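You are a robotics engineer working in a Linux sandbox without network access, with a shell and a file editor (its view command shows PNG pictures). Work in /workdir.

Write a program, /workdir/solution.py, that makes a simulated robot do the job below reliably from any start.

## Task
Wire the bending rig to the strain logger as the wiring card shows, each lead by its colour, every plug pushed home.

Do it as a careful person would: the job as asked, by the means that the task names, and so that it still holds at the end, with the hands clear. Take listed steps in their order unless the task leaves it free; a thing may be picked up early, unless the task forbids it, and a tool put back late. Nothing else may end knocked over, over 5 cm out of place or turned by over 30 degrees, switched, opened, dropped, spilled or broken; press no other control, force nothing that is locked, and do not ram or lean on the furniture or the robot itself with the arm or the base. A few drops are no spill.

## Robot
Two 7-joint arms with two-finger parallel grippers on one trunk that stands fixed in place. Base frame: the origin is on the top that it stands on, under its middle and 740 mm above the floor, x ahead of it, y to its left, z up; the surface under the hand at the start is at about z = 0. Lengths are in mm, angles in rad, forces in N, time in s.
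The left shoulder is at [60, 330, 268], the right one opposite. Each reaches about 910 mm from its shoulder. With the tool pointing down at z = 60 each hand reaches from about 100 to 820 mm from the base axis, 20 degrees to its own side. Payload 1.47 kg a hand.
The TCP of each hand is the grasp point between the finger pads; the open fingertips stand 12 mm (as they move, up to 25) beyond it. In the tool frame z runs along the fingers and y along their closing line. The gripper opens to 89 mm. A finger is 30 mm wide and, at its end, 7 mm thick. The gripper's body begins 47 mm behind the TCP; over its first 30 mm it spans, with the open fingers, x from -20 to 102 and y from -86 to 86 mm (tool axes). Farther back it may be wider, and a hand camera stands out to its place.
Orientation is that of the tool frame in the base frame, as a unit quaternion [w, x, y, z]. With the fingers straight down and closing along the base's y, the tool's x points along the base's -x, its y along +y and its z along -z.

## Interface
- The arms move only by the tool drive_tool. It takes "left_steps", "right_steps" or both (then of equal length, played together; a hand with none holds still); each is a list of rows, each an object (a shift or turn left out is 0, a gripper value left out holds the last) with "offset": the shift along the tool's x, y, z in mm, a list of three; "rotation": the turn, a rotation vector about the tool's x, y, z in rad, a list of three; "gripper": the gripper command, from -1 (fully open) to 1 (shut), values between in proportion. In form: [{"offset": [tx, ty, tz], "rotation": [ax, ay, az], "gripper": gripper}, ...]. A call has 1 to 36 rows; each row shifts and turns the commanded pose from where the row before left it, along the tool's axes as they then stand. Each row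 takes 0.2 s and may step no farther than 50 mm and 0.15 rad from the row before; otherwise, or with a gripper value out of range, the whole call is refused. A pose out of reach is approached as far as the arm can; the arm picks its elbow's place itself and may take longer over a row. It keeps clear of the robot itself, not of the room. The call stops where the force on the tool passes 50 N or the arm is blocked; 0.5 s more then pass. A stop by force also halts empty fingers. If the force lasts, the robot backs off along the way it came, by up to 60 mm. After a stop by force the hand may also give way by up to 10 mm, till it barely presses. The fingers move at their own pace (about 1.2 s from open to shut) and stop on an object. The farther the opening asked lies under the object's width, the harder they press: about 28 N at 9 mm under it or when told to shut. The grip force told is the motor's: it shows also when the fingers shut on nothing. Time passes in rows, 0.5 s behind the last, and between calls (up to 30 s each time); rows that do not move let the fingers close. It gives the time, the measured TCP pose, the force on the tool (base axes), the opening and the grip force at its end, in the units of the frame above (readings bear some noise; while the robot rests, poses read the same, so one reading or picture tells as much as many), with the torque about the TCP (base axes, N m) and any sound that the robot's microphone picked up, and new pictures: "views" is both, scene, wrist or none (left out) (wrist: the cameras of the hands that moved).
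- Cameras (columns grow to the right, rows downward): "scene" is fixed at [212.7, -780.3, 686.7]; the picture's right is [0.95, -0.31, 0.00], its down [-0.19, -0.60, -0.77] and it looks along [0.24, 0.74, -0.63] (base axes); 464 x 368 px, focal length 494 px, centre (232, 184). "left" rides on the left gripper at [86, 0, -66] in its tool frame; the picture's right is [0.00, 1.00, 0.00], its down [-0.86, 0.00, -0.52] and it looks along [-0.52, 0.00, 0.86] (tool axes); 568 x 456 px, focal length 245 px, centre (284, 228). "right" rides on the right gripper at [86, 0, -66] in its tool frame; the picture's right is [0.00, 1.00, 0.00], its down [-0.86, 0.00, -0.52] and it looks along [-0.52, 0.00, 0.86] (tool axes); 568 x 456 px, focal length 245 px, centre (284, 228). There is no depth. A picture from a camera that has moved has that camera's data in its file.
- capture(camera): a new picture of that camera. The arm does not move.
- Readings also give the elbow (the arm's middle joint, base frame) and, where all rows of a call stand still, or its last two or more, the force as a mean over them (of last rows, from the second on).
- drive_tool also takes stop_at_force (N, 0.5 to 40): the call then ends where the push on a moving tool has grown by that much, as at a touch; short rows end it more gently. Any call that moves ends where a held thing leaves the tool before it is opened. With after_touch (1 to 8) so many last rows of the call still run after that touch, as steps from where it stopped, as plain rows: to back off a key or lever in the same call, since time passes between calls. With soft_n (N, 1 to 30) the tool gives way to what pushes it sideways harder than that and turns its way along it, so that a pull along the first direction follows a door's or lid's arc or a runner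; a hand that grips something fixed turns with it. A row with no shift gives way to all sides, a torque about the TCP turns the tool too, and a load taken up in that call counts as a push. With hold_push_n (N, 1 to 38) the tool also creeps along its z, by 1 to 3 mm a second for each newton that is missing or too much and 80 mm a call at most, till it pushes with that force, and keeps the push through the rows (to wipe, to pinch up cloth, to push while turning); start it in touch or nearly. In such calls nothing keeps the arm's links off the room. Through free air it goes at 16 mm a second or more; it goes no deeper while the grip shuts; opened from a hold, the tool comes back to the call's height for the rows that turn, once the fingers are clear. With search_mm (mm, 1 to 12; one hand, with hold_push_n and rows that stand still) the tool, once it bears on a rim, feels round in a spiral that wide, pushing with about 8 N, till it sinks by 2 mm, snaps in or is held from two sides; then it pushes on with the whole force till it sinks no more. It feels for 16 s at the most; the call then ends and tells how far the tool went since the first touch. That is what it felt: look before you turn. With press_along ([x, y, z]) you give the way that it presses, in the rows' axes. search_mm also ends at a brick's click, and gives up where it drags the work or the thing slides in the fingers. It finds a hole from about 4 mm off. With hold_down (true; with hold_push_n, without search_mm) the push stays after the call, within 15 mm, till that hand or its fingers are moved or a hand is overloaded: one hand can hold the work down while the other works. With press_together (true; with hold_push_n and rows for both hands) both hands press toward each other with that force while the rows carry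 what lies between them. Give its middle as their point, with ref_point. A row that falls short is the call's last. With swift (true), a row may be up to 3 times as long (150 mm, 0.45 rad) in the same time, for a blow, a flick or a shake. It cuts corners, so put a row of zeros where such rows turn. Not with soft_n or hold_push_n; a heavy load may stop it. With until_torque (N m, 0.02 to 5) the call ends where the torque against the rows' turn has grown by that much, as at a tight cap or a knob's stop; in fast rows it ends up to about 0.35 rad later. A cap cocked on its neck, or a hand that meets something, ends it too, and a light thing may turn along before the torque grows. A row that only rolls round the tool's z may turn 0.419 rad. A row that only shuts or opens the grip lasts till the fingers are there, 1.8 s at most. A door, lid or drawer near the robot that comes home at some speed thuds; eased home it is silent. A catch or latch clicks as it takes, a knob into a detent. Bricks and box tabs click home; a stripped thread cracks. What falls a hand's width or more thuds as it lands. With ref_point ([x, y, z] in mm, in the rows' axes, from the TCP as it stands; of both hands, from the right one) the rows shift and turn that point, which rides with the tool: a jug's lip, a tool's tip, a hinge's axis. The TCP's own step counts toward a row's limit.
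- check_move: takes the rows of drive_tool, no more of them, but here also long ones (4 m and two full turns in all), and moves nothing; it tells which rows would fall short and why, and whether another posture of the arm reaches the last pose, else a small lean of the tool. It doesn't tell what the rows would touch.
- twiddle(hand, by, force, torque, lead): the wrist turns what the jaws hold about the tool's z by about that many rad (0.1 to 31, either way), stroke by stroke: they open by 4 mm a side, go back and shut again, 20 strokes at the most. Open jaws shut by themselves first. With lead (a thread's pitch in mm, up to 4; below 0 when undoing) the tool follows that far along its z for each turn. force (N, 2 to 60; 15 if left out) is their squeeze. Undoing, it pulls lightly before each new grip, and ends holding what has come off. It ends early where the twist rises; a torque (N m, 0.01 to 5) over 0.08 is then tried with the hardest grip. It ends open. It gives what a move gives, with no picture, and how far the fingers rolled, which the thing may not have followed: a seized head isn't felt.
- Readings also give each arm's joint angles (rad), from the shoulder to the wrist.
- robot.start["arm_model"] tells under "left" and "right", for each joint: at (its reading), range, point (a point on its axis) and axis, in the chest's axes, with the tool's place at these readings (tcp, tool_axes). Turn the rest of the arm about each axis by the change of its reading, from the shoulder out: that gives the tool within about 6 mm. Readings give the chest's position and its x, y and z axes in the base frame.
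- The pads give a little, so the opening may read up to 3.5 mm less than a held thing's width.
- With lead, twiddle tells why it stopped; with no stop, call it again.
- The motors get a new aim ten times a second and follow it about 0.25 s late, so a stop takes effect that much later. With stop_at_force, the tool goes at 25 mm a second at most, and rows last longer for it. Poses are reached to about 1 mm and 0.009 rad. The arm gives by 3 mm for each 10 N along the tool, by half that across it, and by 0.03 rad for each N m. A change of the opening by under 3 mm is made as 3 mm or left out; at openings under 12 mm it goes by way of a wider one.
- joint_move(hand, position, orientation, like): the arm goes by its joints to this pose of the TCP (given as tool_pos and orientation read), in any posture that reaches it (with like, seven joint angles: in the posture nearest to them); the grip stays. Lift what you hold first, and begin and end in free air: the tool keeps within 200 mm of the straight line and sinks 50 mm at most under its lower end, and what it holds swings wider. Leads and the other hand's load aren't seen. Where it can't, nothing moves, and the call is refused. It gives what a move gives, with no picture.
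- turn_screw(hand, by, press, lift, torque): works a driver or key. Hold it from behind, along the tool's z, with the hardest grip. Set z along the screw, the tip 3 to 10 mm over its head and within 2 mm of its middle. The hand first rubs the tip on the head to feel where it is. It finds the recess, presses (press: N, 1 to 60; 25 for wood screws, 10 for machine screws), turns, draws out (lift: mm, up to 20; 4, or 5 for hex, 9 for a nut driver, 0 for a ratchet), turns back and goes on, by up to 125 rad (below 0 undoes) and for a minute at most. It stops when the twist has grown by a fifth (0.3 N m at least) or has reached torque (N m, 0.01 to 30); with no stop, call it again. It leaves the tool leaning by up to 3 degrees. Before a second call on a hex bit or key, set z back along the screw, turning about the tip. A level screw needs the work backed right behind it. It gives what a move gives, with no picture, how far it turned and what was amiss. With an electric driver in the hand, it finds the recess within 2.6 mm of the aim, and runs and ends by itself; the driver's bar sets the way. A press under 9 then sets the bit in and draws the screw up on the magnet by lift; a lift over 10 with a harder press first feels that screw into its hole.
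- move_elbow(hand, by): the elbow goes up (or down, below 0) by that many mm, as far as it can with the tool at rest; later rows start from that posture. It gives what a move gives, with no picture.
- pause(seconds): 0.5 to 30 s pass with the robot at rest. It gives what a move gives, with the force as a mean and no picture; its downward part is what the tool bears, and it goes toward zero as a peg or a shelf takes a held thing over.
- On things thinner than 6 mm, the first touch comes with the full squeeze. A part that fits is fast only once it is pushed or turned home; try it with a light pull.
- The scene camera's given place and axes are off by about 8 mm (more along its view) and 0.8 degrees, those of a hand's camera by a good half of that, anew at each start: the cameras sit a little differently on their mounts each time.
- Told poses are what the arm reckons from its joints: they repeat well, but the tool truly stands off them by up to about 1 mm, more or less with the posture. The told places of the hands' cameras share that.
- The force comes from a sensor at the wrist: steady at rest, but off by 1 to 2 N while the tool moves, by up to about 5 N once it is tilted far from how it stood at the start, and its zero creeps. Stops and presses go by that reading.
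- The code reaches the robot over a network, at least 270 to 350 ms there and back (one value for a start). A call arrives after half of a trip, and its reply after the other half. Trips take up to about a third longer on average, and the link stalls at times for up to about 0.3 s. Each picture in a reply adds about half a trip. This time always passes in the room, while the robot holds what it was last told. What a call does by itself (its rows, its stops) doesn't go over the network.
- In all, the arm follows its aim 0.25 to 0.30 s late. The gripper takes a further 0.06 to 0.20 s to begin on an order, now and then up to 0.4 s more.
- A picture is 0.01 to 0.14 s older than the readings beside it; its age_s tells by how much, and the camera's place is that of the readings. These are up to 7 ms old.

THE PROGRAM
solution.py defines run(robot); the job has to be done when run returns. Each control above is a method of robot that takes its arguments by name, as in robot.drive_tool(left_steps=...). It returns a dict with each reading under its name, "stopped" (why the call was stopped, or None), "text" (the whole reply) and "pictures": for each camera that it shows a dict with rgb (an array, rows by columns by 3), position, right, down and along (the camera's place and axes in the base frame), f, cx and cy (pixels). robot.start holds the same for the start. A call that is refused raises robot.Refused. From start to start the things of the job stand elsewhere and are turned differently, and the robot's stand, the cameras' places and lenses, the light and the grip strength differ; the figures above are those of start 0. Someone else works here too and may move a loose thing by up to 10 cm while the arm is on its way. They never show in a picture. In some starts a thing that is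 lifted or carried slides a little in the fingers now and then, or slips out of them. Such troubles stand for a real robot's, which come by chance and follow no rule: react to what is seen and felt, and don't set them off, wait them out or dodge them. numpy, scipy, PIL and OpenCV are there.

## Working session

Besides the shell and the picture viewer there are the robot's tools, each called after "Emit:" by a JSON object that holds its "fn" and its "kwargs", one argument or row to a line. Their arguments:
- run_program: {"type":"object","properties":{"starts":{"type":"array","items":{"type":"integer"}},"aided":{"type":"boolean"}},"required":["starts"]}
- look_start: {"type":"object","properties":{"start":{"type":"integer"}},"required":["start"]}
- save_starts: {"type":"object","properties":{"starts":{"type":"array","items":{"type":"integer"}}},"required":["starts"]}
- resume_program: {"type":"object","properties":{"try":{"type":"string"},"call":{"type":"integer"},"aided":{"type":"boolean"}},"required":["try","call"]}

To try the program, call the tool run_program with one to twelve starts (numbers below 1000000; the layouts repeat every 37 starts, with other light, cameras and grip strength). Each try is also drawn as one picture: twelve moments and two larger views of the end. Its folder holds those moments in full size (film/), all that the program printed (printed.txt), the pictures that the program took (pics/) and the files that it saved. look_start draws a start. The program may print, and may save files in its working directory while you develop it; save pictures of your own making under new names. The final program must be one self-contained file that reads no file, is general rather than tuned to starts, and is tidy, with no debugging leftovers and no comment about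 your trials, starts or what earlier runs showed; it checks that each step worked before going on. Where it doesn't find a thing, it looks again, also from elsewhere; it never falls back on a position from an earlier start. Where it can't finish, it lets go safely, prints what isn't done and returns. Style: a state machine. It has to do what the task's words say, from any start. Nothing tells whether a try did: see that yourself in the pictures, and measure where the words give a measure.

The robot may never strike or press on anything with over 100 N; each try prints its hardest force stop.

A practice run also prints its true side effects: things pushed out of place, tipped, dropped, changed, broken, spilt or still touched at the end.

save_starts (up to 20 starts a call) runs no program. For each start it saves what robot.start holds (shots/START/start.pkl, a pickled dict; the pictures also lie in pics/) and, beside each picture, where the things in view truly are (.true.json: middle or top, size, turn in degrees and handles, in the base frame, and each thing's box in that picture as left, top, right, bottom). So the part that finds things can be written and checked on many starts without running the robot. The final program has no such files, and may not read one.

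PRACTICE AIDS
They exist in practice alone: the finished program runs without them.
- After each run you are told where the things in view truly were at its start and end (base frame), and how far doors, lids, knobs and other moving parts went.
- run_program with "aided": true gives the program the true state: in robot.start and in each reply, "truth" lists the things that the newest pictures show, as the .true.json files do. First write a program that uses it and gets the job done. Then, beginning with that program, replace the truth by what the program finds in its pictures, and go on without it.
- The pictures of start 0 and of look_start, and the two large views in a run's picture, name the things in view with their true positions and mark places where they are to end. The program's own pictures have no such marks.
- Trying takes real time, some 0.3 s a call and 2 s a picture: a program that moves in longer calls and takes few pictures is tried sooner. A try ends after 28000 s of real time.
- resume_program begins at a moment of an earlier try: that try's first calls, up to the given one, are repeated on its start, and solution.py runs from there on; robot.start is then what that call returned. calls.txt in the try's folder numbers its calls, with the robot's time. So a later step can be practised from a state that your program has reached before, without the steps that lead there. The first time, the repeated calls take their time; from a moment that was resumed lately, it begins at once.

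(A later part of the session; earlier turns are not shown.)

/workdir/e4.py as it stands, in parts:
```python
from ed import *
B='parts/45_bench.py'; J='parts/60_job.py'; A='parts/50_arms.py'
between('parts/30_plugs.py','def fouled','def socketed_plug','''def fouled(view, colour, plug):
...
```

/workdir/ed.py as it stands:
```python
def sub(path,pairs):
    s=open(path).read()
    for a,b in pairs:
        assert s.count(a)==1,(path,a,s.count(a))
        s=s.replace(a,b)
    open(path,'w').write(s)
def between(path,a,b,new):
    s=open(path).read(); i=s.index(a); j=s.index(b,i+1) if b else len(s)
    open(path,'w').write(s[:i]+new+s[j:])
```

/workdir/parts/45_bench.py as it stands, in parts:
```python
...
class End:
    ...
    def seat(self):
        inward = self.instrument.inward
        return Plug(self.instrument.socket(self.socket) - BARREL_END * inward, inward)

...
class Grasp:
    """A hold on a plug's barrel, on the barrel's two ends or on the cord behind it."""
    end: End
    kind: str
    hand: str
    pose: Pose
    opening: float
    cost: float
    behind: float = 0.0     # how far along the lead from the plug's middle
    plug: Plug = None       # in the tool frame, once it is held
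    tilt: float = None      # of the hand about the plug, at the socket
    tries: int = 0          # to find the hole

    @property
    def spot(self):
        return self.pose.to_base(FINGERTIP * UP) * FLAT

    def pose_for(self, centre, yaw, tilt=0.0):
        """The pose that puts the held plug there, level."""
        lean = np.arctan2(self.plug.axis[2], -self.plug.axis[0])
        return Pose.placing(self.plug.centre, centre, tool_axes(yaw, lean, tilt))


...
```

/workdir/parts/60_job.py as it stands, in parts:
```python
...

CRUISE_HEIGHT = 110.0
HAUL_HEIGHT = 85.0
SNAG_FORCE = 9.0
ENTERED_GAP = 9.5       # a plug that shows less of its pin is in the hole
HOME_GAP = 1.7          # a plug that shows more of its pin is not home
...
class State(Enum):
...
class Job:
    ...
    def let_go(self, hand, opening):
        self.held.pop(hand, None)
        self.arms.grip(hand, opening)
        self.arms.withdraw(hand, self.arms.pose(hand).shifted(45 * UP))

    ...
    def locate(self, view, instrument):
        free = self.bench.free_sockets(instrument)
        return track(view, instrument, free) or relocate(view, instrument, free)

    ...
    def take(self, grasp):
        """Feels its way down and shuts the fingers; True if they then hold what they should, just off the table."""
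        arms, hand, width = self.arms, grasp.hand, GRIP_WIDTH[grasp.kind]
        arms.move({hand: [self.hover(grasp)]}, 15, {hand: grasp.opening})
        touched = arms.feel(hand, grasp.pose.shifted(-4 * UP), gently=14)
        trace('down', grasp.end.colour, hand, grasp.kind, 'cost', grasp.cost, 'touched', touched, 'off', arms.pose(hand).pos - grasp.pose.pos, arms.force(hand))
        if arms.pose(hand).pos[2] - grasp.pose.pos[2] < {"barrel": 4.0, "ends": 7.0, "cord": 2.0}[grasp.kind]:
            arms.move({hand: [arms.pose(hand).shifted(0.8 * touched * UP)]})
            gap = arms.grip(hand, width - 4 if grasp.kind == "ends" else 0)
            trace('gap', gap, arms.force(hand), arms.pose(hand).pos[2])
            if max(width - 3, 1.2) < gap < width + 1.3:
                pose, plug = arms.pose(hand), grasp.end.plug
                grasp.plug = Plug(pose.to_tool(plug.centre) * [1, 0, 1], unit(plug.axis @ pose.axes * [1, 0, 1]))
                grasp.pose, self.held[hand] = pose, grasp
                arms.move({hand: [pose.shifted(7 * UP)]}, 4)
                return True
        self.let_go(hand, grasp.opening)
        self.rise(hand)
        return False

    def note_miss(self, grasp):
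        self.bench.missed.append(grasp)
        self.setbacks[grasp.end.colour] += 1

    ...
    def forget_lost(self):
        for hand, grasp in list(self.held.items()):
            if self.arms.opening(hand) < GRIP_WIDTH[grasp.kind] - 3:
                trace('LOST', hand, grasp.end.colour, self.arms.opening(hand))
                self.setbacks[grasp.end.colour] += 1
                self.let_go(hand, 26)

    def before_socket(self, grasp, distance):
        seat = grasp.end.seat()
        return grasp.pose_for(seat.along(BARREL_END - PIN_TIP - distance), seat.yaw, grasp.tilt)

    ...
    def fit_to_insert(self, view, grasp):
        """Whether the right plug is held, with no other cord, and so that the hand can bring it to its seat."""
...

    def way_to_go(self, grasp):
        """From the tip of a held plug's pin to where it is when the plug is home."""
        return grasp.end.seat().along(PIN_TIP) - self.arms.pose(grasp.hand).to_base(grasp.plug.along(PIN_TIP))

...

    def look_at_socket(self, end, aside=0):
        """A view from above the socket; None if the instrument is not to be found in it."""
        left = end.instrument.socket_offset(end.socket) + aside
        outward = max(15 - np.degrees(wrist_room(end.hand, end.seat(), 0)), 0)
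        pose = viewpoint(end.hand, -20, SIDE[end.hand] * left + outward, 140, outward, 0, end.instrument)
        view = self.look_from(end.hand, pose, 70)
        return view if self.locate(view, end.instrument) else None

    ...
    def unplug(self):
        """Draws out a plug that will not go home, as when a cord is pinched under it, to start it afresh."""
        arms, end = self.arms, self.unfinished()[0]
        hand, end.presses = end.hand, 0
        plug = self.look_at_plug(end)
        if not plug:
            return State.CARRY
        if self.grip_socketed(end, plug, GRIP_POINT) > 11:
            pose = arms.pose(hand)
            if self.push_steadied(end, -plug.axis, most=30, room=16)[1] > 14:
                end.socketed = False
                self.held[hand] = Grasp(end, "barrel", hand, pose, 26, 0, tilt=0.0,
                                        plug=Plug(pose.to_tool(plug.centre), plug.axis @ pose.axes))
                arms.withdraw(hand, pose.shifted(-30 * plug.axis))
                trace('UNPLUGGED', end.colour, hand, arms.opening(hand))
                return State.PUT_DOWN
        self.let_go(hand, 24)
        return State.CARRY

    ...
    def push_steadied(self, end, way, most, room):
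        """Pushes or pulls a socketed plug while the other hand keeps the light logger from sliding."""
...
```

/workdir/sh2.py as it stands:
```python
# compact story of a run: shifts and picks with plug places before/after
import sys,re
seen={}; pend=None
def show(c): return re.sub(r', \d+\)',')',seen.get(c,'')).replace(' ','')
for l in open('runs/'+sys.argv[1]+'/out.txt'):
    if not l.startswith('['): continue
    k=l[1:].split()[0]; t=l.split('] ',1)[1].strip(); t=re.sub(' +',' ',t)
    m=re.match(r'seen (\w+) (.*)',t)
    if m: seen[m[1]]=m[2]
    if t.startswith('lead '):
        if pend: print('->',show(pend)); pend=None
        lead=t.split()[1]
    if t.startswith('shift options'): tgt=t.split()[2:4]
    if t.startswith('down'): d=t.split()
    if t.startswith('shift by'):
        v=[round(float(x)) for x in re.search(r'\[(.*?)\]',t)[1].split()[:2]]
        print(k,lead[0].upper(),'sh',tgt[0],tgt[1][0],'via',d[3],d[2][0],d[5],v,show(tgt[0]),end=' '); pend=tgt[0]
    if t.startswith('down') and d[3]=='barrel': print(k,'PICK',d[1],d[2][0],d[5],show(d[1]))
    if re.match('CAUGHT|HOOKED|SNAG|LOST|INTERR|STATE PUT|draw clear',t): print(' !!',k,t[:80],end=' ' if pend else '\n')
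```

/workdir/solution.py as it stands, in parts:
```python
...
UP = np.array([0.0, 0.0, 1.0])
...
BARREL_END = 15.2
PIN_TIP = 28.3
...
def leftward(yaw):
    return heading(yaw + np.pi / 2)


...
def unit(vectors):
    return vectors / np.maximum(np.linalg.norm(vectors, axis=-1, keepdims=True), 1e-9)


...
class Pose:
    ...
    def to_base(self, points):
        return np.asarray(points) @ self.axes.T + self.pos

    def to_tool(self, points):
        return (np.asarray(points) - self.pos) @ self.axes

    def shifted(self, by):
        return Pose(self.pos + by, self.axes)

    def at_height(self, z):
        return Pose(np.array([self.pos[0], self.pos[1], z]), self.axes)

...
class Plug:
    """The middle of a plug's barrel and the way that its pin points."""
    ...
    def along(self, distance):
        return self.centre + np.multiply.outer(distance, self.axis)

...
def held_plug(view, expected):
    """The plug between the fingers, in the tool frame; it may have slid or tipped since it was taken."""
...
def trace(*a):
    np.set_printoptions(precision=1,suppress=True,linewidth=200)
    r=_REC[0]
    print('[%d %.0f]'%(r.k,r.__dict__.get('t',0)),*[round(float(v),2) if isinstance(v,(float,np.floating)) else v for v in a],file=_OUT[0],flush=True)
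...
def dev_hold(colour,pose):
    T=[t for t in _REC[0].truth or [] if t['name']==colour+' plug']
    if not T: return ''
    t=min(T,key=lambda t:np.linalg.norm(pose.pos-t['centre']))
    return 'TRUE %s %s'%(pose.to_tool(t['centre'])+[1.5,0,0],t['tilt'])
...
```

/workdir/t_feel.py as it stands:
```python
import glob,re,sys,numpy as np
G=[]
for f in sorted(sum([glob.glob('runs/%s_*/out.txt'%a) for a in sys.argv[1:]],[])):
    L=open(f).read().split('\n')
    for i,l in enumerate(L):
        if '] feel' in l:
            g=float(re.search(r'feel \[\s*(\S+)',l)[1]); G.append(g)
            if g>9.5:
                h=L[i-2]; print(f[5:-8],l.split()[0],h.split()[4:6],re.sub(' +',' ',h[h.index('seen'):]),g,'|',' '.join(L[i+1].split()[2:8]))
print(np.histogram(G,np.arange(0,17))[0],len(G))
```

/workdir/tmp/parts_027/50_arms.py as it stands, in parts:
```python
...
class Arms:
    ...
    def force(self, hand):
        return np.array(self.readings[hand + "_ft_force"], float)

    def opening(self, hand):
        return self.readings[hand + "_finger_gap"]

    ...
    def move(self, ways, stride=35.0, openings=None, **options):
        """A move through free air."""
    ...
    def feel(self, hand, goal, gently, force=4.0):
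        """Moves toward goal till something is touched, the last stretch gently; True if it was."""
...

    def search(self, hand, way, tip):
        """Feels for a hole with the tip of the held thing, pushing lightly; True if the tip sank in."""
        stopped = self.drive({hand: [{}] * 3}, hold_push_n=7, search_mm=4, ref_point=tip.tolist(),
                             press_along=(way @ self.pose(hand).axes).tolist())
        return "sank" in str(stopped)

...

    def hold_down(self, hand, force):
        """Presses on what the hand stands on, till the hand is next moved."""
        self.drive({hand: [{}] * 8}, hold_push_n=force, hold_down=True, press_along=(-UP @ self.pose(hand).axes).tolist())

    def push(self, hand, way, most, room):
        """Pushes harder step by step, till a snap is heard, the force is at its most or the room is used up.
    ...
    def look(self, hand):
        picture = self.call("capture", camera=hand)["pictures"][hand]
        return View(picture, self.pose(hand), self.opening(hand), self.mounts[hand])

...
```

```bash
cd /workdir && sed -n 275,297p parts/60_job.py; cat parts/20_view.py | head -120; cat summ.py; cat ed.py
```

```text
    def first_in_reach(self, grasps):
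        return next((grasp for grasp in grasps[:8]
                     if self.arms.reaches(grasp.hand, [*self.route(grasp.hand, self.hover(grasp)), grasp.pose])), None)

    def plan_shift(self, end, urgent):
        """Chooses a grasp on an awkward plug, its cord or the lead's other plug to move it by; False if none will do."""
        bench, partner = self.bench, self.bench.partner(end)
        choices = bench.end_grasps(end), bench.cord_grasps(end), bench.end_grasps(partner) if partner.plug else []
        gains = {grasp: bench.best_shift(grasp, end)[1] for grasp in filter(None, map(self.first_in_reach, choices))}
        trace('shift options', end.colour, end.hand, [(g.kind, g.end.hand[0], g.hand[0], round(float(g.cost), 1), round(float(c), 1)) for g, c in gains.items()])
        useful = [grasp for grasp, gain in gains.items() if gain > (15 if grasp.end is partner else 7)]
        if urgent and not useful:
            useful = [grasp for grasp, gain in gains.items() if grasp.end is end and gain > -20]
        self.awkward, self.chosen = end, sorted(useful, key=lambda grasp: grasp.cost + (grasp.end is partner) - gains[grasp] / 30)[:1]
        return bool(self.chosen)

    # ------------------------------------------------------------ taking hold

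    def approach(self):
        if len(self.chosen) == 1:
            self.make_room(self.chosen[0].hand, [self.chosen[0].pose])
        self.travel({grasp.hand: self.hover(grasp) for grasp in self.chosen},
                    {grasp.hand: grasp.opening for grasp in self.chosen})


# ---------------------------------------------------------------- pictures

class View:
    """A picture of a hand camera. mount is that camera's error: shift and turn in its own axes."""

    def __init__(self, picture, tool, opening, mount):
        self.rgb = np.asarray(picture["rgb"], np.float32)
        self.told_pos = np.asarray(picture["position"], float)
        self.told_axes = np.column_stack([picture[k] for k in ("right", "down", "along")])
        self.focal = picture["f"]
        self.centre = np.array([picture["cx"], picture["cy"]]) - 0.5
        self.tool, self.opening = tool, opening
        self.set_mount(mount)

    @cached_property
    def colours(self):
        return colour_maps(self.rgb)

    @cached_property
    def other_leads(self):
        """For each colour, 1 where the picture shows a lead of any other colour."""
        masks = {colour: self.colours[colour] > 0.17 for colour in HUES}
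        masks["white"] = cv2.morphologyEx(self.colours["white"], cv2.MORPH_TOPHAT, disc(5)) > 0.11
        return {colour: np.any([masks[other] for other in COLOURS if other != colour], axis=0).astype(np.float32)
                for colour in COLOURS}

    @cached_property
    def shade(self):
        return np.sqrt(self.rgb.mean(axis=2) + 4)

    @cached_property
    def logs(self):
        return blur(np.log(self.rgb + 15), 0.6)

    def set_mount(self, mount):
        self.pos = self.told_pos + self.told_axes @ mount[:3]
        self.axes = self.told_axes @ turn(mount[3:])

    def project(self, points):
        q = (points - self.pos) @ self.axes
        return q[..., :2] / np.maximum(q[..., 2:], 1.0) * self.focal + self.centre

    def grain(self, point):
        """The size of a pixel at that point."""
        return max((point - self.pos) @ self.axes[:, 2], 1.0) / self.focal

    def within(self, pixels):
        return ((pixels >= 0) & (pixels <= np.array(self.rgb.shape[1::-1]) - 1)).all(axis=-1)

    def ray(self, pixels):
        flat = (np.asarray(pixels, float) - self.centre) / self.focal
        return np.concatenate([flat, np.ones_like(flat[..., :1])], axis=-1) @ self.axes.T

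    def sample(self, image, points):
        return read_pixels(image, self.project(points))

    def cover(self, solids, margin):
        """Mask of the pixels that convex solids, given by their corners, take up."""
        mask = np.zeros(self.rgb.shape[:2], np.uint8)
        for corners in solids:
            depth = (corners - self.pos) @ self.axes[:, 2] - 8.0
            ahead, behind = np.flatnonzero(depth > 0), np.flatnonzero(depth <= 0)
            if len(ahead):
                cuts = [corners[i] + (corners[j] - corners[i]) * depth[i] / (depth[i] - depth[j])
                        for i in ahead for j in behind]
                outline = self.project(np.array([*corners[ahead], *cuts]))
                cv2.fillConvexPoly(mask, cv2.convexHull(np.round(outline).astype(np.int32)), 1)
        return cv2.dilate(mask, disc(margin)) > 0

    @cached_property
    def unhidden(self):
        """1 where the hand itself does not fill the picture."""
        solids = [self.tool.to_base(list(itertools.product(*zip(low, high))))
                  for low, high in gripper_blocks(self.opening)[:-2]]
        return (~self.cover(solids, 1)).astype(np.float32)


def disc(radius):
    return cv2.getStructuringElement(cv2.MORPH_ELLIPSE, (2 * radius + 1, 2 * radius + 1))


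def blur(image, sigma):
    return cv2.GaussianBlur(image, (0, 0), sigma)


def read_pixels(image, pixels):
    """Bilinear samples, 0 outside the picture."""
    shape = pixels.shape[:-1]
    grid = np.clip(pixels, -9, 9999).astype(np.float32).reshape(shape[0] if shape else 1, -1, 2)
    return cv2.remap(image, grid, None, cv2.INTER_LINEAR).reshape(shape + image.shape[2:])


def peaks(score, radius, floor, most):
    """Rows and columns of the highest local maxima, the best first."""
    rows, cols = np.nonzero((score >= cv2.dilate(score, disc(radius))) & (score > floor))
    order = np.argsort(-score[rows, cols])[:most]
    return rows[order], cols[order]


def summit(before, top, after):
    """Offset of a parabola's top from the middle one of three samples."""
    return 0.5 * (before - after) / min(before - 2 * top + after, -1e-9)


# ---------------------------------------------------------------- sockets

PATCH_GRAIN = 0.25


def ring_candidates(view):
    """Places at socket height that look like a bright ring on a dark upright front."""
    x, y = np.meshgrid(np.arange(280.0, 720.0), view.pos[1] + np.arange(-420.0, 420.0), indexing="ij")
    grid = np.dstack([x, y, np.full_like(x, SOCKET_HEIGHT)])

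    def circle(radius):
        return np.array([view.sample(view.shade, grid + radius * np.array([0, np.cos(a), np.sin(a)]))
                         for a in np.arange(10) * np.pi / 5])

import sys,re,glob,collections
for r in sorted(glob.glob('runs/%s_start*'%sys.argv[1]),key=lambda s:int(s.split('start')[1])):
    L=open(r+'/out.txt').read().split('\n'); c=collections.Counter(); F=[]; last=0
    for l in L:
        m=re.search(r'STATE (\w+)',l)
        if m and m[1] in('SHIFT','PICK','PUT_DOWN','PRESS_HOME','INSPECT','SURVEY'): c[m[1][:5].lower()]+=1
        for k in('SNAG','LOST','REFUSED','judge','elbow','heard pop','thud','passed its limit','CRASH','left the tool','blocked','search False'):
            if k in l: c[k.split()[-1]]+=1
        m=re.search(r'step \S+ \[\s*(\S+)',l)
        if m: last=max(last,-float(m[1]))
        if 'INSERTED' in l: F.append('%d%s'%(last,'' if 'True' in l else '!')); last=0
    print(r[5:],[l for l in L if 'END real' in l][-1:],' '.join('%s=%d'%x for x in c.items()),'| F',' '.join(F))
def sub(path,pairs):
    s=open(path).read()
    for a,b in pairs:
        assert s.count(a)==1,(path,a,s.count(a))
        s=s.replace(a,b)
    open(path,'w').write(s)
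def between(path,a,b,new):
    s=open(path).read(); i=s.index(a); j=s.index(b,i+1) if b else len(s)
    open(path,'w').write(s[:i]+new+s[j:])
```

```bash
cd /workdir && python3 t_feel.py 027 | tail -30; grep -h "search" runs/027_*/out.txt | head -30
```

```text
027_start13 [206 ['yellow', 'left'] seen [-7.1 -0.4 23.7] 4.15 0.59 gap 13.7 TRUE [-7.3 0.8 24.2] 90 11.8 | search True gap 4.74 astray 0.16
027_start13 [220 ['yellow', 'right'] seen [-6.4 0.7 21.4] 3.74 0.6 gap 13.7 TRUE [-6. -0.4 21.4] 90 10.3 | search True gap 5.32 astray 0.33
027_start13 [669 ['green', 'right'] seen [-6.4 0.7 22.2] 3.21 0.54 gap 13.7 TRUE [-6.2 -0.2 21.4] 90 10.5 | search True gap 2.58 astray 1.04
027_start17 [143 ['yellow', 'right'] seen [-7.6 0.3 20.5] 3.83 0.6 gap 13.7 TRUE [-8.1 0.2 20.6] 90 11.7 | search True gap 3.62 astray 0.42
027_start17 [183 ['white', 'right'] seen [-1.5 0.5 20.2] 2.02 0.53 gap 13.7 TRUE [-2.3 0.1 19.5] 93 9.6 | search True gap 5.05 astray 0.5
027_start17 [199 ['white', 'left'] seen [-6.2 0.4 21.3] 4.77 0.56 gap 13.7 TRUE [-6.2 -0.6 21.3] 90 9.7 | search True gap 5.36 astray 0.58
027_start17 [329 ['blue', 'right'] seen [-7.1 0.6 20.3] 4.32 0.56 gap 13.7 TRUE [-7. 1.4 20.4] 90 10.0 | search True gap 3.72 astray 0.1
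027_start17 [442 ['orange', 'right'] seen [-6.9 0.6 20.6] 4.41 0.56 gap 13.7  9.8 | search True gap 5.26 astray 0.31
027_start17 [482 ['red', 'right'] seen [-6.4 0.4 20.2] 4.13 0.54 gap 14.0 TRUE [-6.3 0.2 19.9] 90 9.6 | search True gap 5.79 astray 0.73
027_start18 [268 ['yellow', 'right'] seen [-6. -0.5 21.1] 3.63 0.6 gap 13.9 TRUE [-5.8 0.6 20.2] 90 10.5 | search True gap 5.22 astray 0.79
027_start18 [370 ['green', 'right'] seen [-6. -0.7 20.8] 4.53 0.52 gap 13.7 TRUE [-6.4 0. 20.8] 90 9.9 | search False gap 5.06 astray 1.14
027_start18 [517 ['red', 'left'] seen [-7.1 0.1 20.1] 3.64 0.52 gap 13.9 TRUE [-7.1 -0.1 19.6] 90 12.3 | search True gap 4.21 astray 1.24
027_start18 [594 ['orange', 'left'] seen [-7.3 0.2 20.5] 3.3 0.56 gap 13.9  13.1 | search True gap 6.1 astray 0.51
027_start19 [127 ['green', 'right'] seen [-7.3 -0.1 21.1] 2.89 0.53 gap 13.6 TRUE [-7.8 -0.2 20.9] 90 11.9 | search True gap 4.48 astray 0.2
027_start19 [356 ['yellow', 'left'] seen [-7.2 -0.6 21.5] 3.75 0.54 gap 14.0 TRUE [-7.8 -0.7 21.3] 90 10.6 | search True gap 5.36 astray 0.52
027_start20 [492 ['red', 'left'] seen [-6.8 0.6 20. ] 4.95 0.52 gap 14.1 TRUE [-7.9 -0.1 20.5] 90 10.1 | search True gap 4.83 astray 0.68
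027_start21 [375 ['blue', 'right'] seen [-7.7 -0.1 21.1] 2.73 0.56 gap 14.0 TRUE [-7.5 -0.6 20.5] 90 11.4 | search True gap 4.0 astray 0.2
027_start22 [464 ['white', 'left'] seen [-6.1 -0.2 23.8] -5.76 0.51 gap 14.1 TRUE [-7.3 -0.3 23.5] 90 13.3 | search False gap 10.48 astray 5.57
027_start23 [139 ['blue', 'left'] seen [-6.1 -0.3 21. ] 4.33 0.56 gap 13.9 TRUE [-6.6 0.5 20.8] 90 9.8 | search True gap 4.87 astray 1.0
027_start23 [249 ['green', 'right'] seen [-5.5 -0.1 21. ] 3.75 0.56 gap 13.9 TRUE [-6.1 -0.1 21. ] 90 9.7 | STOP stopped in row 3 (right
027_start23 [446 ['white', 'right'] seen [-6.7 -0. 21.4] 4.22 0.58 gap 13.9 TRUE [-7.3 -0.3 21.2] 90 11.7 | search True gap 3.86 astray 0.5
027_start24 [257 ['white', 'left'] seen [-6.5 0.5 20.6] 3.11 0.56 gap 13.9 TRUE [-6.3 -0.3 20.7] 90 12.2 | heard snap
027_start24 [265 ['white', 'right'] seen [-5.4 -0.1 20.7] 4.85 0.58 gap 13.9 TRUE [-5.7 0.6 20.7] 90 10.1 | search True gap 5.39 astray 0.47
027_start24 [371 ['green', 'right'] seen [-6.3 0. 21.8] 3.45 0.49 gap 13.5 TRUE [-6. 1.1 21.4] 90 10.3 | search True gap 4.75 astray 1.01
027_start24 [386 ['green', 'left'] seen [-7.2 0.1 19.5] 1.44 0.53 gap 13.5 TRUE [-7.1 -0.6 20.4] 90 11.6 | search True gap 4.48 astray 1.95
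027_start24 [493 ['orange', 'left'] seen [-8.5 0. 20.5] 3.67 0.51 gap 13.9  10.6 | search True gap 5.71 astray 0.35
027_start5 [188 ['white', 'left'] seen [-7. 0.1 20.9] 3.28 0.51 gap 13.7 TRUE [-7.8 -0.5 20.9] 90 9.8 | search True gap 5.32 astray 0.08
[ 0  0  0  3 14 16  6  7 24 26  9  6  2  2  0  0] 115
[207 400] search True gap 4.74 astray 0.16 [-0.7 -0.4 -0.3]
[221 429] search True gap 5.32 astray 0.33 [-1.8 -0.1 -0.3]
[670 1335] search True gap 2.58 astray 1.04 [-1.6  0.3 -1.8]
[144 265] search True gap 3.62 astray 0.42 [-3.2 -1.3 -0.5]
[184 342] search True gap 5.05 astray 0.5 [-1.2 -0.1 -0.5]
[200 377] search True gap 5.36 astray 0.58 [ 0.3 -0.1  0.1]
[330 639] search True gap 3.72 astray 0.1 [-2.4 -1.3 -0.8]
[443 849] search True gap 5.26 astray 0.31 [-1.8 -1.  -1.5]
[483 936] search True gap 5.79 astray 0.73 [-0.8  0.  -1.2]
[269 516] search True gap 5.22 astray 0.79 [-1.1  0.8 -0.2]
[371 727] search False gap 5.06 astray 1.14 [-5.4  1.6 -1.1]
[518 1005] search True gap 4.21 astray 1.24 [-3.3  0.   0.1]
[595 1159] search True gap 6.1 astray 0.51 [-0.3 -0.6  0.1]
[128 228] search True gap 4.48 astray 0.2 [-0.4  0.3  0.2]
[357 684] search True gap 5.36 astray 0.52 [-0.6  0.2  0.1]
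[493 979] search True gap 4.83 astray 0.68 [ 1.1  0.4 -0.9]
[376 680] search True gap 4.0 astray 0.2 [-1.  -0.3 -0.1]
[465 913] search False gap 10.48 astray 5.57 [-3.9 -1.3 -2.3]
[140 246] search True gap 4.87 astray 1.0 [-0.5 -0.7 -0.1]
[250 470] search False gap 2.65 astray 5.35 [ 0.8  1.  -5.2]
[447 823] search True gap 3.86 astray 0.5 [-1.   0.7  0.5]
[258 469] search True gap -0.45 astray 0.08 [ 1.6 -0.3 -0.7]
[266 491] search True gap 5.39 astray 0.47 [-2.2  0.5  1.1]
[372 705] search True gap 4.75 astray 1.01 [-2.3  0.1  0.6]
[387 730] search True gap 4.48 astray 1.95 [-0.8 -0.4  0.1]
[494 948] search True gap 5.71 astray 0.35 [-0.1  0.5  0.6]
[189 336] search True gap 5.32 astray 0.08 [-0.9  0.4  0. ]
```

```bash
cd /workdir && python3 sh2.py 027_start13 | cut -c1-190 | head -90
```

```text
67 Y sh yellow l via ends l 1.0 [-52, -38] [(301,110,94),(339,-416,-87)] -> [(250,72,97),(340,-435,-87)]
90 Y sh yellow r via ends r 1.01 [-53, -11] [(250,72,97),(340,-435,-87)] -> [(250,72,96),(288,-447,-89)]
115 Y sh yellow l via ends l 2.57 [-43, 9] [(250,72,96),(288,-447,-89)] -> [(209,83,98),(287,-435,-90)]
140 Y sh yellow l via ends l 1.74 [-12, 21] [(209,83,98),(287,-435,-90)] -> [(199,101,100),(288,-415,-87)]
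166 Y sh green l via ends l 1.3 [-10, 32] [(242,126,88),(233,-399,-91)] -> [(232,159,88),(234,-367,-91)]
187 PICK yellow l 1.6 [(198,100,99),(287,-416,-88)]
193 PICK yellow r 0.0 [(198,100,99),(287,-416,-88)]
247 B sh blue r via ends r 1.37 [16, -149] [(223,215,87),(216,-310,-91)] -> [(212,68,92),(230,-456,-89)]
277 B sh blue l via ends l 5.35 [-44, 0] [(212,68,92),(230,-456,-89)]  !! 279 CAUGHT [183.8 66.3 90.9] [ 1.4 1.1 -0.4] -> [(197,67,98),(231,-458,-87)]
308 B sh blue l via ends l 4.99 [-84, 0] [(197,67,98),(231,-458,-87)]  !! 310 CAUGHT [178.1 67.7 49.5] [2.5 1.8 0.4] -> [(200,64,97),(232,-461,-88)]
332 B sh blue l via ends l 8.72 [-64, 0] [(200,64,97),(232,-461,-88)]  !! 334 CAUGHT [173.8 63.9 90.4] [ 2.4 1.4 -0.6] -> [(192,62,99),(232,-461,-87)]
356 B sh blue l via ends l 10.77 [-74, 0] [(192,62,99),(232,-461,-87)]  !! 358 CAUGHT [183.6 64.9 88.6] [ 3.6 1.8 -0.8] -> [(189,62,99),(234,-461,-86)]
379 B sh blue l via ends l 12.91 [-74, 0] [(189,62,99),(234,-461,-86)]  !! 381 CAUGHT [180.2 62.9 49.2] [3.8 2.1 0.7] -> [(194,61,96),(233,-463,-86)]
402 W sh white l via ends l 1.0 [-43, -9] [(284,240,87),(262,-284,-93)] -> [(241,232,90),(261,-290,-93)]
420 PICK white l 0.09 [(241,232,90),(261,-290,-93)]
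426 PICK white r 0.1 [(241,232,90),(261,-290,-93)]
476 G sh green r via ends r 1.85 [24, -5] [(232,131,94),(239,-393,-83)] -> [(232,125,90),(263,-398,-83)]
506 G sh green l via cord l 2.1 [-29, 33] [(232,125,90),(263,-398,-83)] -> [(214,147,27),(249,-351,-83)]
528 G sh green r via cord r 2.68 [44, -32] [(214,147,27),(249,-351,-83)] -> [(211,111,37),(258,-380,-99)]
563 G sh green l via ends r 3.04 [-2, 24] [(211,111,37),(258,-380,-99)] -> [(212,135,32),(254,-362,-81)]
620 G sh blue l via cord l 9.44 [-94, 0] [(177,59,99),(233,-463,-85)] -> [(137,55,67),(205,-450,-75)]
638 PICK green l 0.0 [(212,135,31),(254,-363,-81)]
644 PICK green r 0.0 [(212,135,31),(254,-363,-81)]
709 O sh orange r via ends l 1.36 [-22, -209] [(170,155,82),(154,-368,-89)] -> [(146,-50,56),(148,-484,-122)]
744 O sh orange l via ends l 2.87 [7, 23] [(146,-51,56),(149,-483,-122)] -> [(155,-28,58),(149,-488,-127)]
792 PICK orange l 0.46 [(156,-28,57),(149,-487,-127)]
848 O sh orange r via ends r 2.52 [82, -18] [(154,-425,-86)] -> [(235,-443,-80)]
1165 O sh red r via ends r 4.19 [-57, 99] [(226,287,75),(172,-232,-112)] -> [(231,345,46),(107,-127,-130)]
1217 B sh blue r via ends l 1.0 [40, -124] [(116,146,89),(185,-372,-77)] -> [(162,45,42),(189,-383,-76)]
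```

```bash
cd /workdir && cat > tmp/e28.py <<'EOF'
from ed import *
A='parts/50_arms.py'; J='parts/60_job.py'; B='parts/45_bench.py'
between(A,'    def search(self','    def hold_down','')
between(J,'    def way_to_go(self','    def look_at_socket','''    def gap(self, grasp):
        """How far the tip of a held plug's pin is from where it will be when the plug is home."""
        tip = self.arms.pose(grasp.hand).to_base(grasp.plug.along(PIN_TIP))
        return grasp.end.gap(tip) + PIN_TIP

    def enter_hole(self, grasp):
        """Feels for the hole with the pin, where it should be and then round about; True if the pin is in."""
        arms, hand, instrument = self.arms, grasp.hand, grasp.end.instrument
        arms.move({hand: [self.before_socket(grasp, 14).at_height(arms.pose(hand).pos[2] - 10),
                          self.before_socket(grasp, 7)]}, 10)
        for left, up in PROBES[:5 + 6 * grasp.tries]:
            offset = left * leftward(instrument.yaw) + up * UP
            arms.move({hand: [self.before_socket(grasp, 4).shifted(offset)]})
            arms.feel(hand, self.before_socket(grasp, BARREL_END - PIN_TIP).shifted(offset), gently=20, force=6)
            gap = self.gap(grasp)
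            trace('feel', (left, up), gap, arms.force(hand))
            if gap > ENTERED_GAP and "snap" not in arms.heard:
                gap -= arms.push(hand, instrument.inward, most=9.5, room=gap - ENTERED_GAP)[1]
            if gap < ENTERED_GAP or "snap" in arms.heard:
                return True
            trace('RIM', gap)
            arms.move({hand: [arms.pose(hand).shifted((self.gap(grasp) - 20) * instrument.inward)]}, 3)
        return False

    def insert(self):
        """Checks the socket's place and the hold on the plug, feels the pin into the hole and pushes it home."""
        arms = self.arms
        self.forget_lost()
        if not self.held:
            return State.CARRY
        hand, grasp = next(iter(self.held.items()))
        end, view = grasp.end, arms.look(hand)
        expected = end.seat().centre
        located = self.locate(view, end.instrument)
        seen = held_plug(view, grasp.taken)
        trace('PIC held', end.colour, hand, 'track', located, end.seat().centre - expected, 'hold', grasp.taken.centre, 'seen', seen.centre, np.degrees(np.arcsin(seen.axis[2])), seen.score, 'gap', arms.opening(hand), dev_hold(end.colour, arms.pose(hand)))
        grasp.plug = seen if seen.score > 0.38 and grasp.tries % 2 == 0 else grasp.taken
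        if np.linalg.norm(end.seat().centre - expected) > 8:
            return State.CARRY
        if not (located and self.fit_to_insert(view, grasp)):
            self.setbacks[end.colour] += 2
            return State.PUT_DOWN
        arms.heard = ""
        if not self.enter_hole(grasp):
            self.setbacks[end.colour] += 1
            grasp.tries += 1
            return State.CARRY if grasp.tries < 3 else State.PUT_DOWN
        if "snap" not in arms.heard:
            arms.push(hand, end.instrument.inward, most=22, room=np.clip(self.gap(grasp), 3, 10) + 0.5)
        end.socketed, end.home, end.plug = True, "snap" in arms.heard, None
        self.shifts.clear()
        trace('INSERTED', end.colour, end.hand, end.home, arms.force(hand))
        self.let_go(hand, 26)
        return State.CARRY

''')
sub(J,[('ENTERED_GAP = 9.5 ','ENTERED_GAP = 7.5 '),
('''
CRUISE_HEIGHT = 110.0''','''# Where a pin feels for its hole: to the left of and above the place where the hole was seen.
PROBES = ((0, 0), (0, 1.5), (0, -1.5), (1.4, 0), (-1.4, 0), (0, 3), (0, -3), (1.3, 1.7), (-1.3, 1.7), (1.3, -1.7),
          (-1.3, -1.7), (0, 4.5), (0, -4.5), (2.8, 0.8), (-2.8, 0.8), (2.8, -0.8), (-2.8, -0.8))

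CRUISE_HEIGHT = 110.0'''),
('''                grasp.plug = Plug(pose.to_tool(plug.centre) * [1, 0, 1], unit(plug.axis @ pose.axes * [1, 0, 1]))
                grasp.pose, self.held[hand] = pose, grasp
''','''                self.hold(grasp, grasp.end.plug)
'''),
('''                pose, plug = arms.pose(hand), grasp.end.plug
''',''),
('''                arms.move({hand: [pose.shifted(7 * UP)]}, 4)
''','''                arms.move({hand: [grasp.pose.shifted(7 * UP)]}, 4)
'''),
('''    def note_miss(self''','''    def hold(self, grasp, plug):
        """Notes that the hand, where it stands, has taken hold of that plug."""
        pose = grasp.pose = self.arms.pose(grasp.hand)
        grasp.plug = grasp.taken = Plug(pose.to_tool(plug.centre) * [1, 0, 1], unit(plug.axis @ pose.axes * [1, 0, 1]))
        self.held[grasp.hand] = grasp

    def note_miss(self'''),
('''            pose = arms.pose(hand)
            if self.push_steadied(end, -plug.axis, most=30, room=16)[1] > 14:
                end.socketed = False
                self.held[hand] = Grasp(end, "barrel", hand, pose, 26, 0, tilt=0.0,
                                        plug=Plug(pose.to_tool(plug.centre), plug.axis @ pose.axes))
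''','''            pose = arms.pose(hand)
            self.hold(Grasp(end, "barrel", hand, pose, 26, 0, tilt=0.0), plug)
            if self.push_steadied(end, -plug.axis, most=30, room=16)[1] > 14:
                end.socketed = False
'''),
])
sub(B,[('''    plug: Plug = None       # in the tool frame, once it is held
''','''    taken: Plug = None      # the plug in the tool frame, as it was when the fingers shut
    plug: Plug = None       # and as it is now believed to be
''')])
EOF
python3 - <<'EOF'
import sys; sys.path.insert(0,'/workdir'); exec(open('/workdir/tmp/e28.py').read())
EOF
./build.sh && python3 lint.py solution.py; W=170 ./lg.sh 027_start13 790 1170 'step|PIC survey|seen|STATE SURVEY' | head -120
```

```text
undefined {}
unused []
unknown attr set()
[790 1562] PIC close orange left [(([0.5, 0.5]), 1, 84)]
[792 1569] down orange left barrel cost 0.46 touched True off [0.6 0.6 2.3] [-0.3 0.1 1.7]
[794 1572] gap 13.7 [-0.1 0. 1.2] 29.3
[798 1577] tilt orange left 0.0 [ 0. -5. 5.]
[800 1585] PIC held orange left track True [0.1 0. 0. ] hold [-5.9 0. 22.8] seen [-6. -0.4 22.9] 3.96 0.57 gap 13.7 
[803 1592] feel [9.2 0.2 0.4] [-0.1 -0.7 0.2]
[812 1605] INSERTED orange left False [-4.8 -1.2 -1.6]
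[816 1611] PIC press orange left 2.75
[825 1627] PRESSED orange left True 15.27
[839 1648] seen red [(225, 288, 75, 87), (122, -217, -128, 70)]
[839 1648] seen blue [(115, 56, 79, 62), (186, -461, -67, 84)]
[839 1648] seen orange [(154, -425, -86, 87)]
[839 1648] lead orange orb
[839 1648] choose orange right None 214.36
[841 1648] shift options orange right [('ends', 'r', 'r', 2.9, 151.9), ('cord', 'r', 'r', 6.7, 97.2)]
[843 1658] PIC close orange right [(([-0.3, -0.9]), 0, 86)]
[845 1664] down orange right ends cost 2.52 touched True off [ 1. -0.4 0.7] [-0.5 1.2 -0.1]
[847 1667] gap 30.1 [-0.1 0.5 1.8] 33.2
[848 1669] shift by [ 82.2 -17.5 0. ] from [ 165.6 -425.6 33.2] lift 14.0
[860 1699] seen red [(225, 287, 75, 85), (165, -230, -118, 83)]
[860 1699] seen blue [(122, 43, 95, 78), (200, -466, -103, 81)]
[860 1699] seen orange [(235, -443, -80, 87)]
[860 1699] lead red rob
[860 1699] choose red right None 195.05
[863 1699] shift options red right [('cord', 'r', 'r', 13.0, 75.8)]
[866 1711] down red right cord cost 13.02 touched True off [-0. 0.2 7.5] [-1.1 0.1 1.2]
[875 1730] seen red [(225, 287, 76, 85), (164, -230, -118, 82)]
[875 1730] seen blue [(122, 43, 94, 75), (200, -466, -103, 81)]
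[875 1730] seen orange [(235, -443, -80, 86)]
[875 1730] lead red rob
[875 1730] choose red right None 195.16
[878 1730] shift options red right [('cord', 'r', 'r', 16.9, 75.6)]
[881 1742] down red right cord cost 16.89 touched True off [-0.1 0.3 7.4] [-1. 0. 1.1]
[890 1761] seen red [(225, 287, 75, 85), (165, -229, -115, 82)]
[890 1761] seen blue [(122, 43, 93, 74), (200, -467, -103, 80)]
[890 1761] seen orange [(235, -443, -80, 87)]
[890 1761] lead red rob
[890 1761] choose red right None 194.61
[893 1761] shift options red right [('cord', 'r', 'r', 17.5, 69.3)]
[896 1773] down red right cord cost 17.47 touched True off [-0.1 0.5 7.1] [-1.5 0.5 1.4]
[905 1792] seen red [(225, 287, 75, 86), (165, -230, -117, 83)]
[905 1792] seen blue [(122, 43, 94, 75), (200, -467, -103, 82)]
[905 1792] seen orange [(235, -443, -78, 87)]
[905 1792] lead red rob
[905 1792] choose red right None 194.79
[908 1792] shift options red right [('cord', 'r', 'r', 7.5, 38.0)]
[912 1809] down red right cord cost 7.47 touched True off [ 0.6 -0.5 4.4] [-0.8 0.7 0.7]
[921 1828] seen red [(225, 287, 76, 85), (165, -230, -116, 83)]
[921 1828] seen blue [(122, 43, 95, 75), (200, -467, -103, 81)]
[921 1828] seen orange [(235, -443, -80, 87)]
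[921 1828] lead orange obr
[922 1828] choose orange right ('right', 23, 0.87) 149.79
[925 1828] shift options red right [('cord', 'r', 'r', 21.1, 57.7)]
[928 1841] down red right cord cost 21.14 touched True off [0.8 0.6 7.3] [-1.2 0.1 1.5]
[937 1860] seen red [(225, 287, 76, 85), (164, -230, -118, 82)]
[937 1860] seen blue [(123, 43, 94, 75), (200, -467, -103, 81)]
[937 1860] seen orange [(235, -443, -80, 86)]
[937 1860] lead orange obr
[938 1860] choose orange right ('right', 23, 0.83) 149.63
[941 1860] shift options red right [('cord', 'r', 'r', 8.9, 25.1)]
[945 1877] down red right cord cost 8.9 touched True off [-0.4 -0.1 4.4] [-0.3 1. 0.8]
[954 1896] seen red [(225, 287, 75, 85), (164, -230, -118, 82)]
[954 1896] seen blue [(122, 44, 96, 79), (200, -467, -103, 81)]
[954 1896] seen orange [(235, -443, -81, 87)]
[954 1896] lead orange obr
[955 1896] choose orange right ('right', 23, 0.78) 149.93
[958 1896] shift options red right [('cord', 'r', 'r', 10.4, 23.5)]
[962 1913] down red right cord cost 10.36 touched True off [0.8 1.2 4. ] [-0.6 0.6 1. ]
[971 1932] seen red [(225, 287, 75, 85), (165, -230, -118, 83)]
[971 1932] seen blue [(122, 44, 95, 76), (200, -467, -103, 81)]
[971 1932] seen orange [(235, -443, -79, 86)]
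[971 1932] lead orange obr
[972 1932] choose orange right ('right', 23, 0.92) 149.7
[975 1932] shift options red right [('cord', 'r', 'r', 13.1, 25.0)]
[979 1949] down red right cord cost 13.07 touched True off [ 1.1 -0.2 4. ] [-0.8 0.5 0.9]
[988 1968] seen red [(225, 287, 75, 85), (165, -230, -117, 83)]
[988 1968] seen blue [(122, 43, 94, 75), (201, -468, -103, 81)]
[988 1968] seen orange [(235, -443, -79, 86)]
[988 1968] lead orange obr
[989 1968] choose orange right ('right', 23, 0.87) 149.63
[992 1968] shift options red right [('cord', 'r', 'r', 14.4, 24.7)]
[996 1984] down red right cord cost 14.36 touched True off [0.4 0.7 4. ] [-0.5 0.9 0.6]
[1005 2004] seen red [(225, 287, 75, 85), (165, -230, -118, 82)]
[1005 2004] seen blue [(123, 42, 95, 70), (201, -467, -103, 81)]
[1005 2004] seen orange [(236, -444, -79, 87)]
[1005 2004] lead orange obr
[1006 2004] choose orange right ('right', 23, 0.9) 149.84
[1009 2004] shift options red right [('cord', 'r', 'r', 17.4, 25.1)]
[1013 2021] down red right cord cost 17.36 touched True off [ 0.9 -0.6 4.1] [-0.3 0.4 0.5]
[1022 2040] seen red [(225, 287, 76, 85), (165, -230, -116, 83)]
[1022 2040] seen blue [(121, 44, 98, 80), (200, -467, -103, 81)]
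[1022 2040] seen orange [(235, -443, -79, 86)]
[1022 2040] lead orange obr
[1023 2040] choose orange right ('right', 23, 0.78) 149.93
[1026 2040] shift options red right [('cord', 'r', 'r', 19.5, 23.2)]
[1030 2056] down red right cord cost 19.47 touched True off [0.3 0.1 3.8] [-0.4 0.6 0.7]
[1039 2075] seen red [(225, 287, 75, 85), (165, -230, -117, 83)]
[1039 2075] seen blue [(122, 44, 94, 75), (200, -466, -103, 81)]
[1039 2075] seen orange [(235, -443, -79, 86)]
[1039 2075] lead orange obr
[1040 2075] choose orange right ('right', 23, 0.88) 150.07
[1043 2075] shift options red right [('cord', 'r', 'r', 19.2, 87.8)]
[1046 2088] down red right cord cost 19.21 touched True off [0.7 0.8 4.5] [0.3 1.2 0.4]
[1055 2108] seen red [(225, 287, 75, 85), (170, -232, -113, 82)]
[1055 2108] seen blue [(122, 43, 94, 74), (200, -467, -103, 81)]
[1055 2108] seen orange [(236, -442, -79, 87)]
[1055 2108] lead orange obr
[1056 2108] choose orange right ('right', 23, 0.65) 148.46
[1059 2108] shift options red right [('cord', 'r', 'r', 19.0, 71.2)]
[1062 2120] down red right cord cost 19.05 touched True off [0.1 0.5 7.3] [-0.3 0.5 1.7]
[1071 2139] seen red [(225, 287, 76, 85), (169, -231, -115, 82)]
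[1071 2139] seen blue [(122, 42, 93, 73), (200, -467, -103, 82)]
[1071 2139] seen orange [(236, -443, -78, 86)]
[1071 2139] lead orange obr
[1072 2139] choose orange right ('right', 23, 0.65) 148.72
[1075 2139] shift options red right [('cord', 'r', 'r', 20.0, 23.5)]
[1079 2156] down red right cord cost 19.96 touched True off [-0.5 0.1 4.1] [-0.2 0.8 1. ]
[1088 2175] seen red [(225, 287, 75, 85), (170, -232, -114, 84)]
[1088 2175] seen blue [(123, 43, 96, 71), (201, -467, -103, 81)]
[1088 2175] seen orange [(236, -443, -78, 87)]
```

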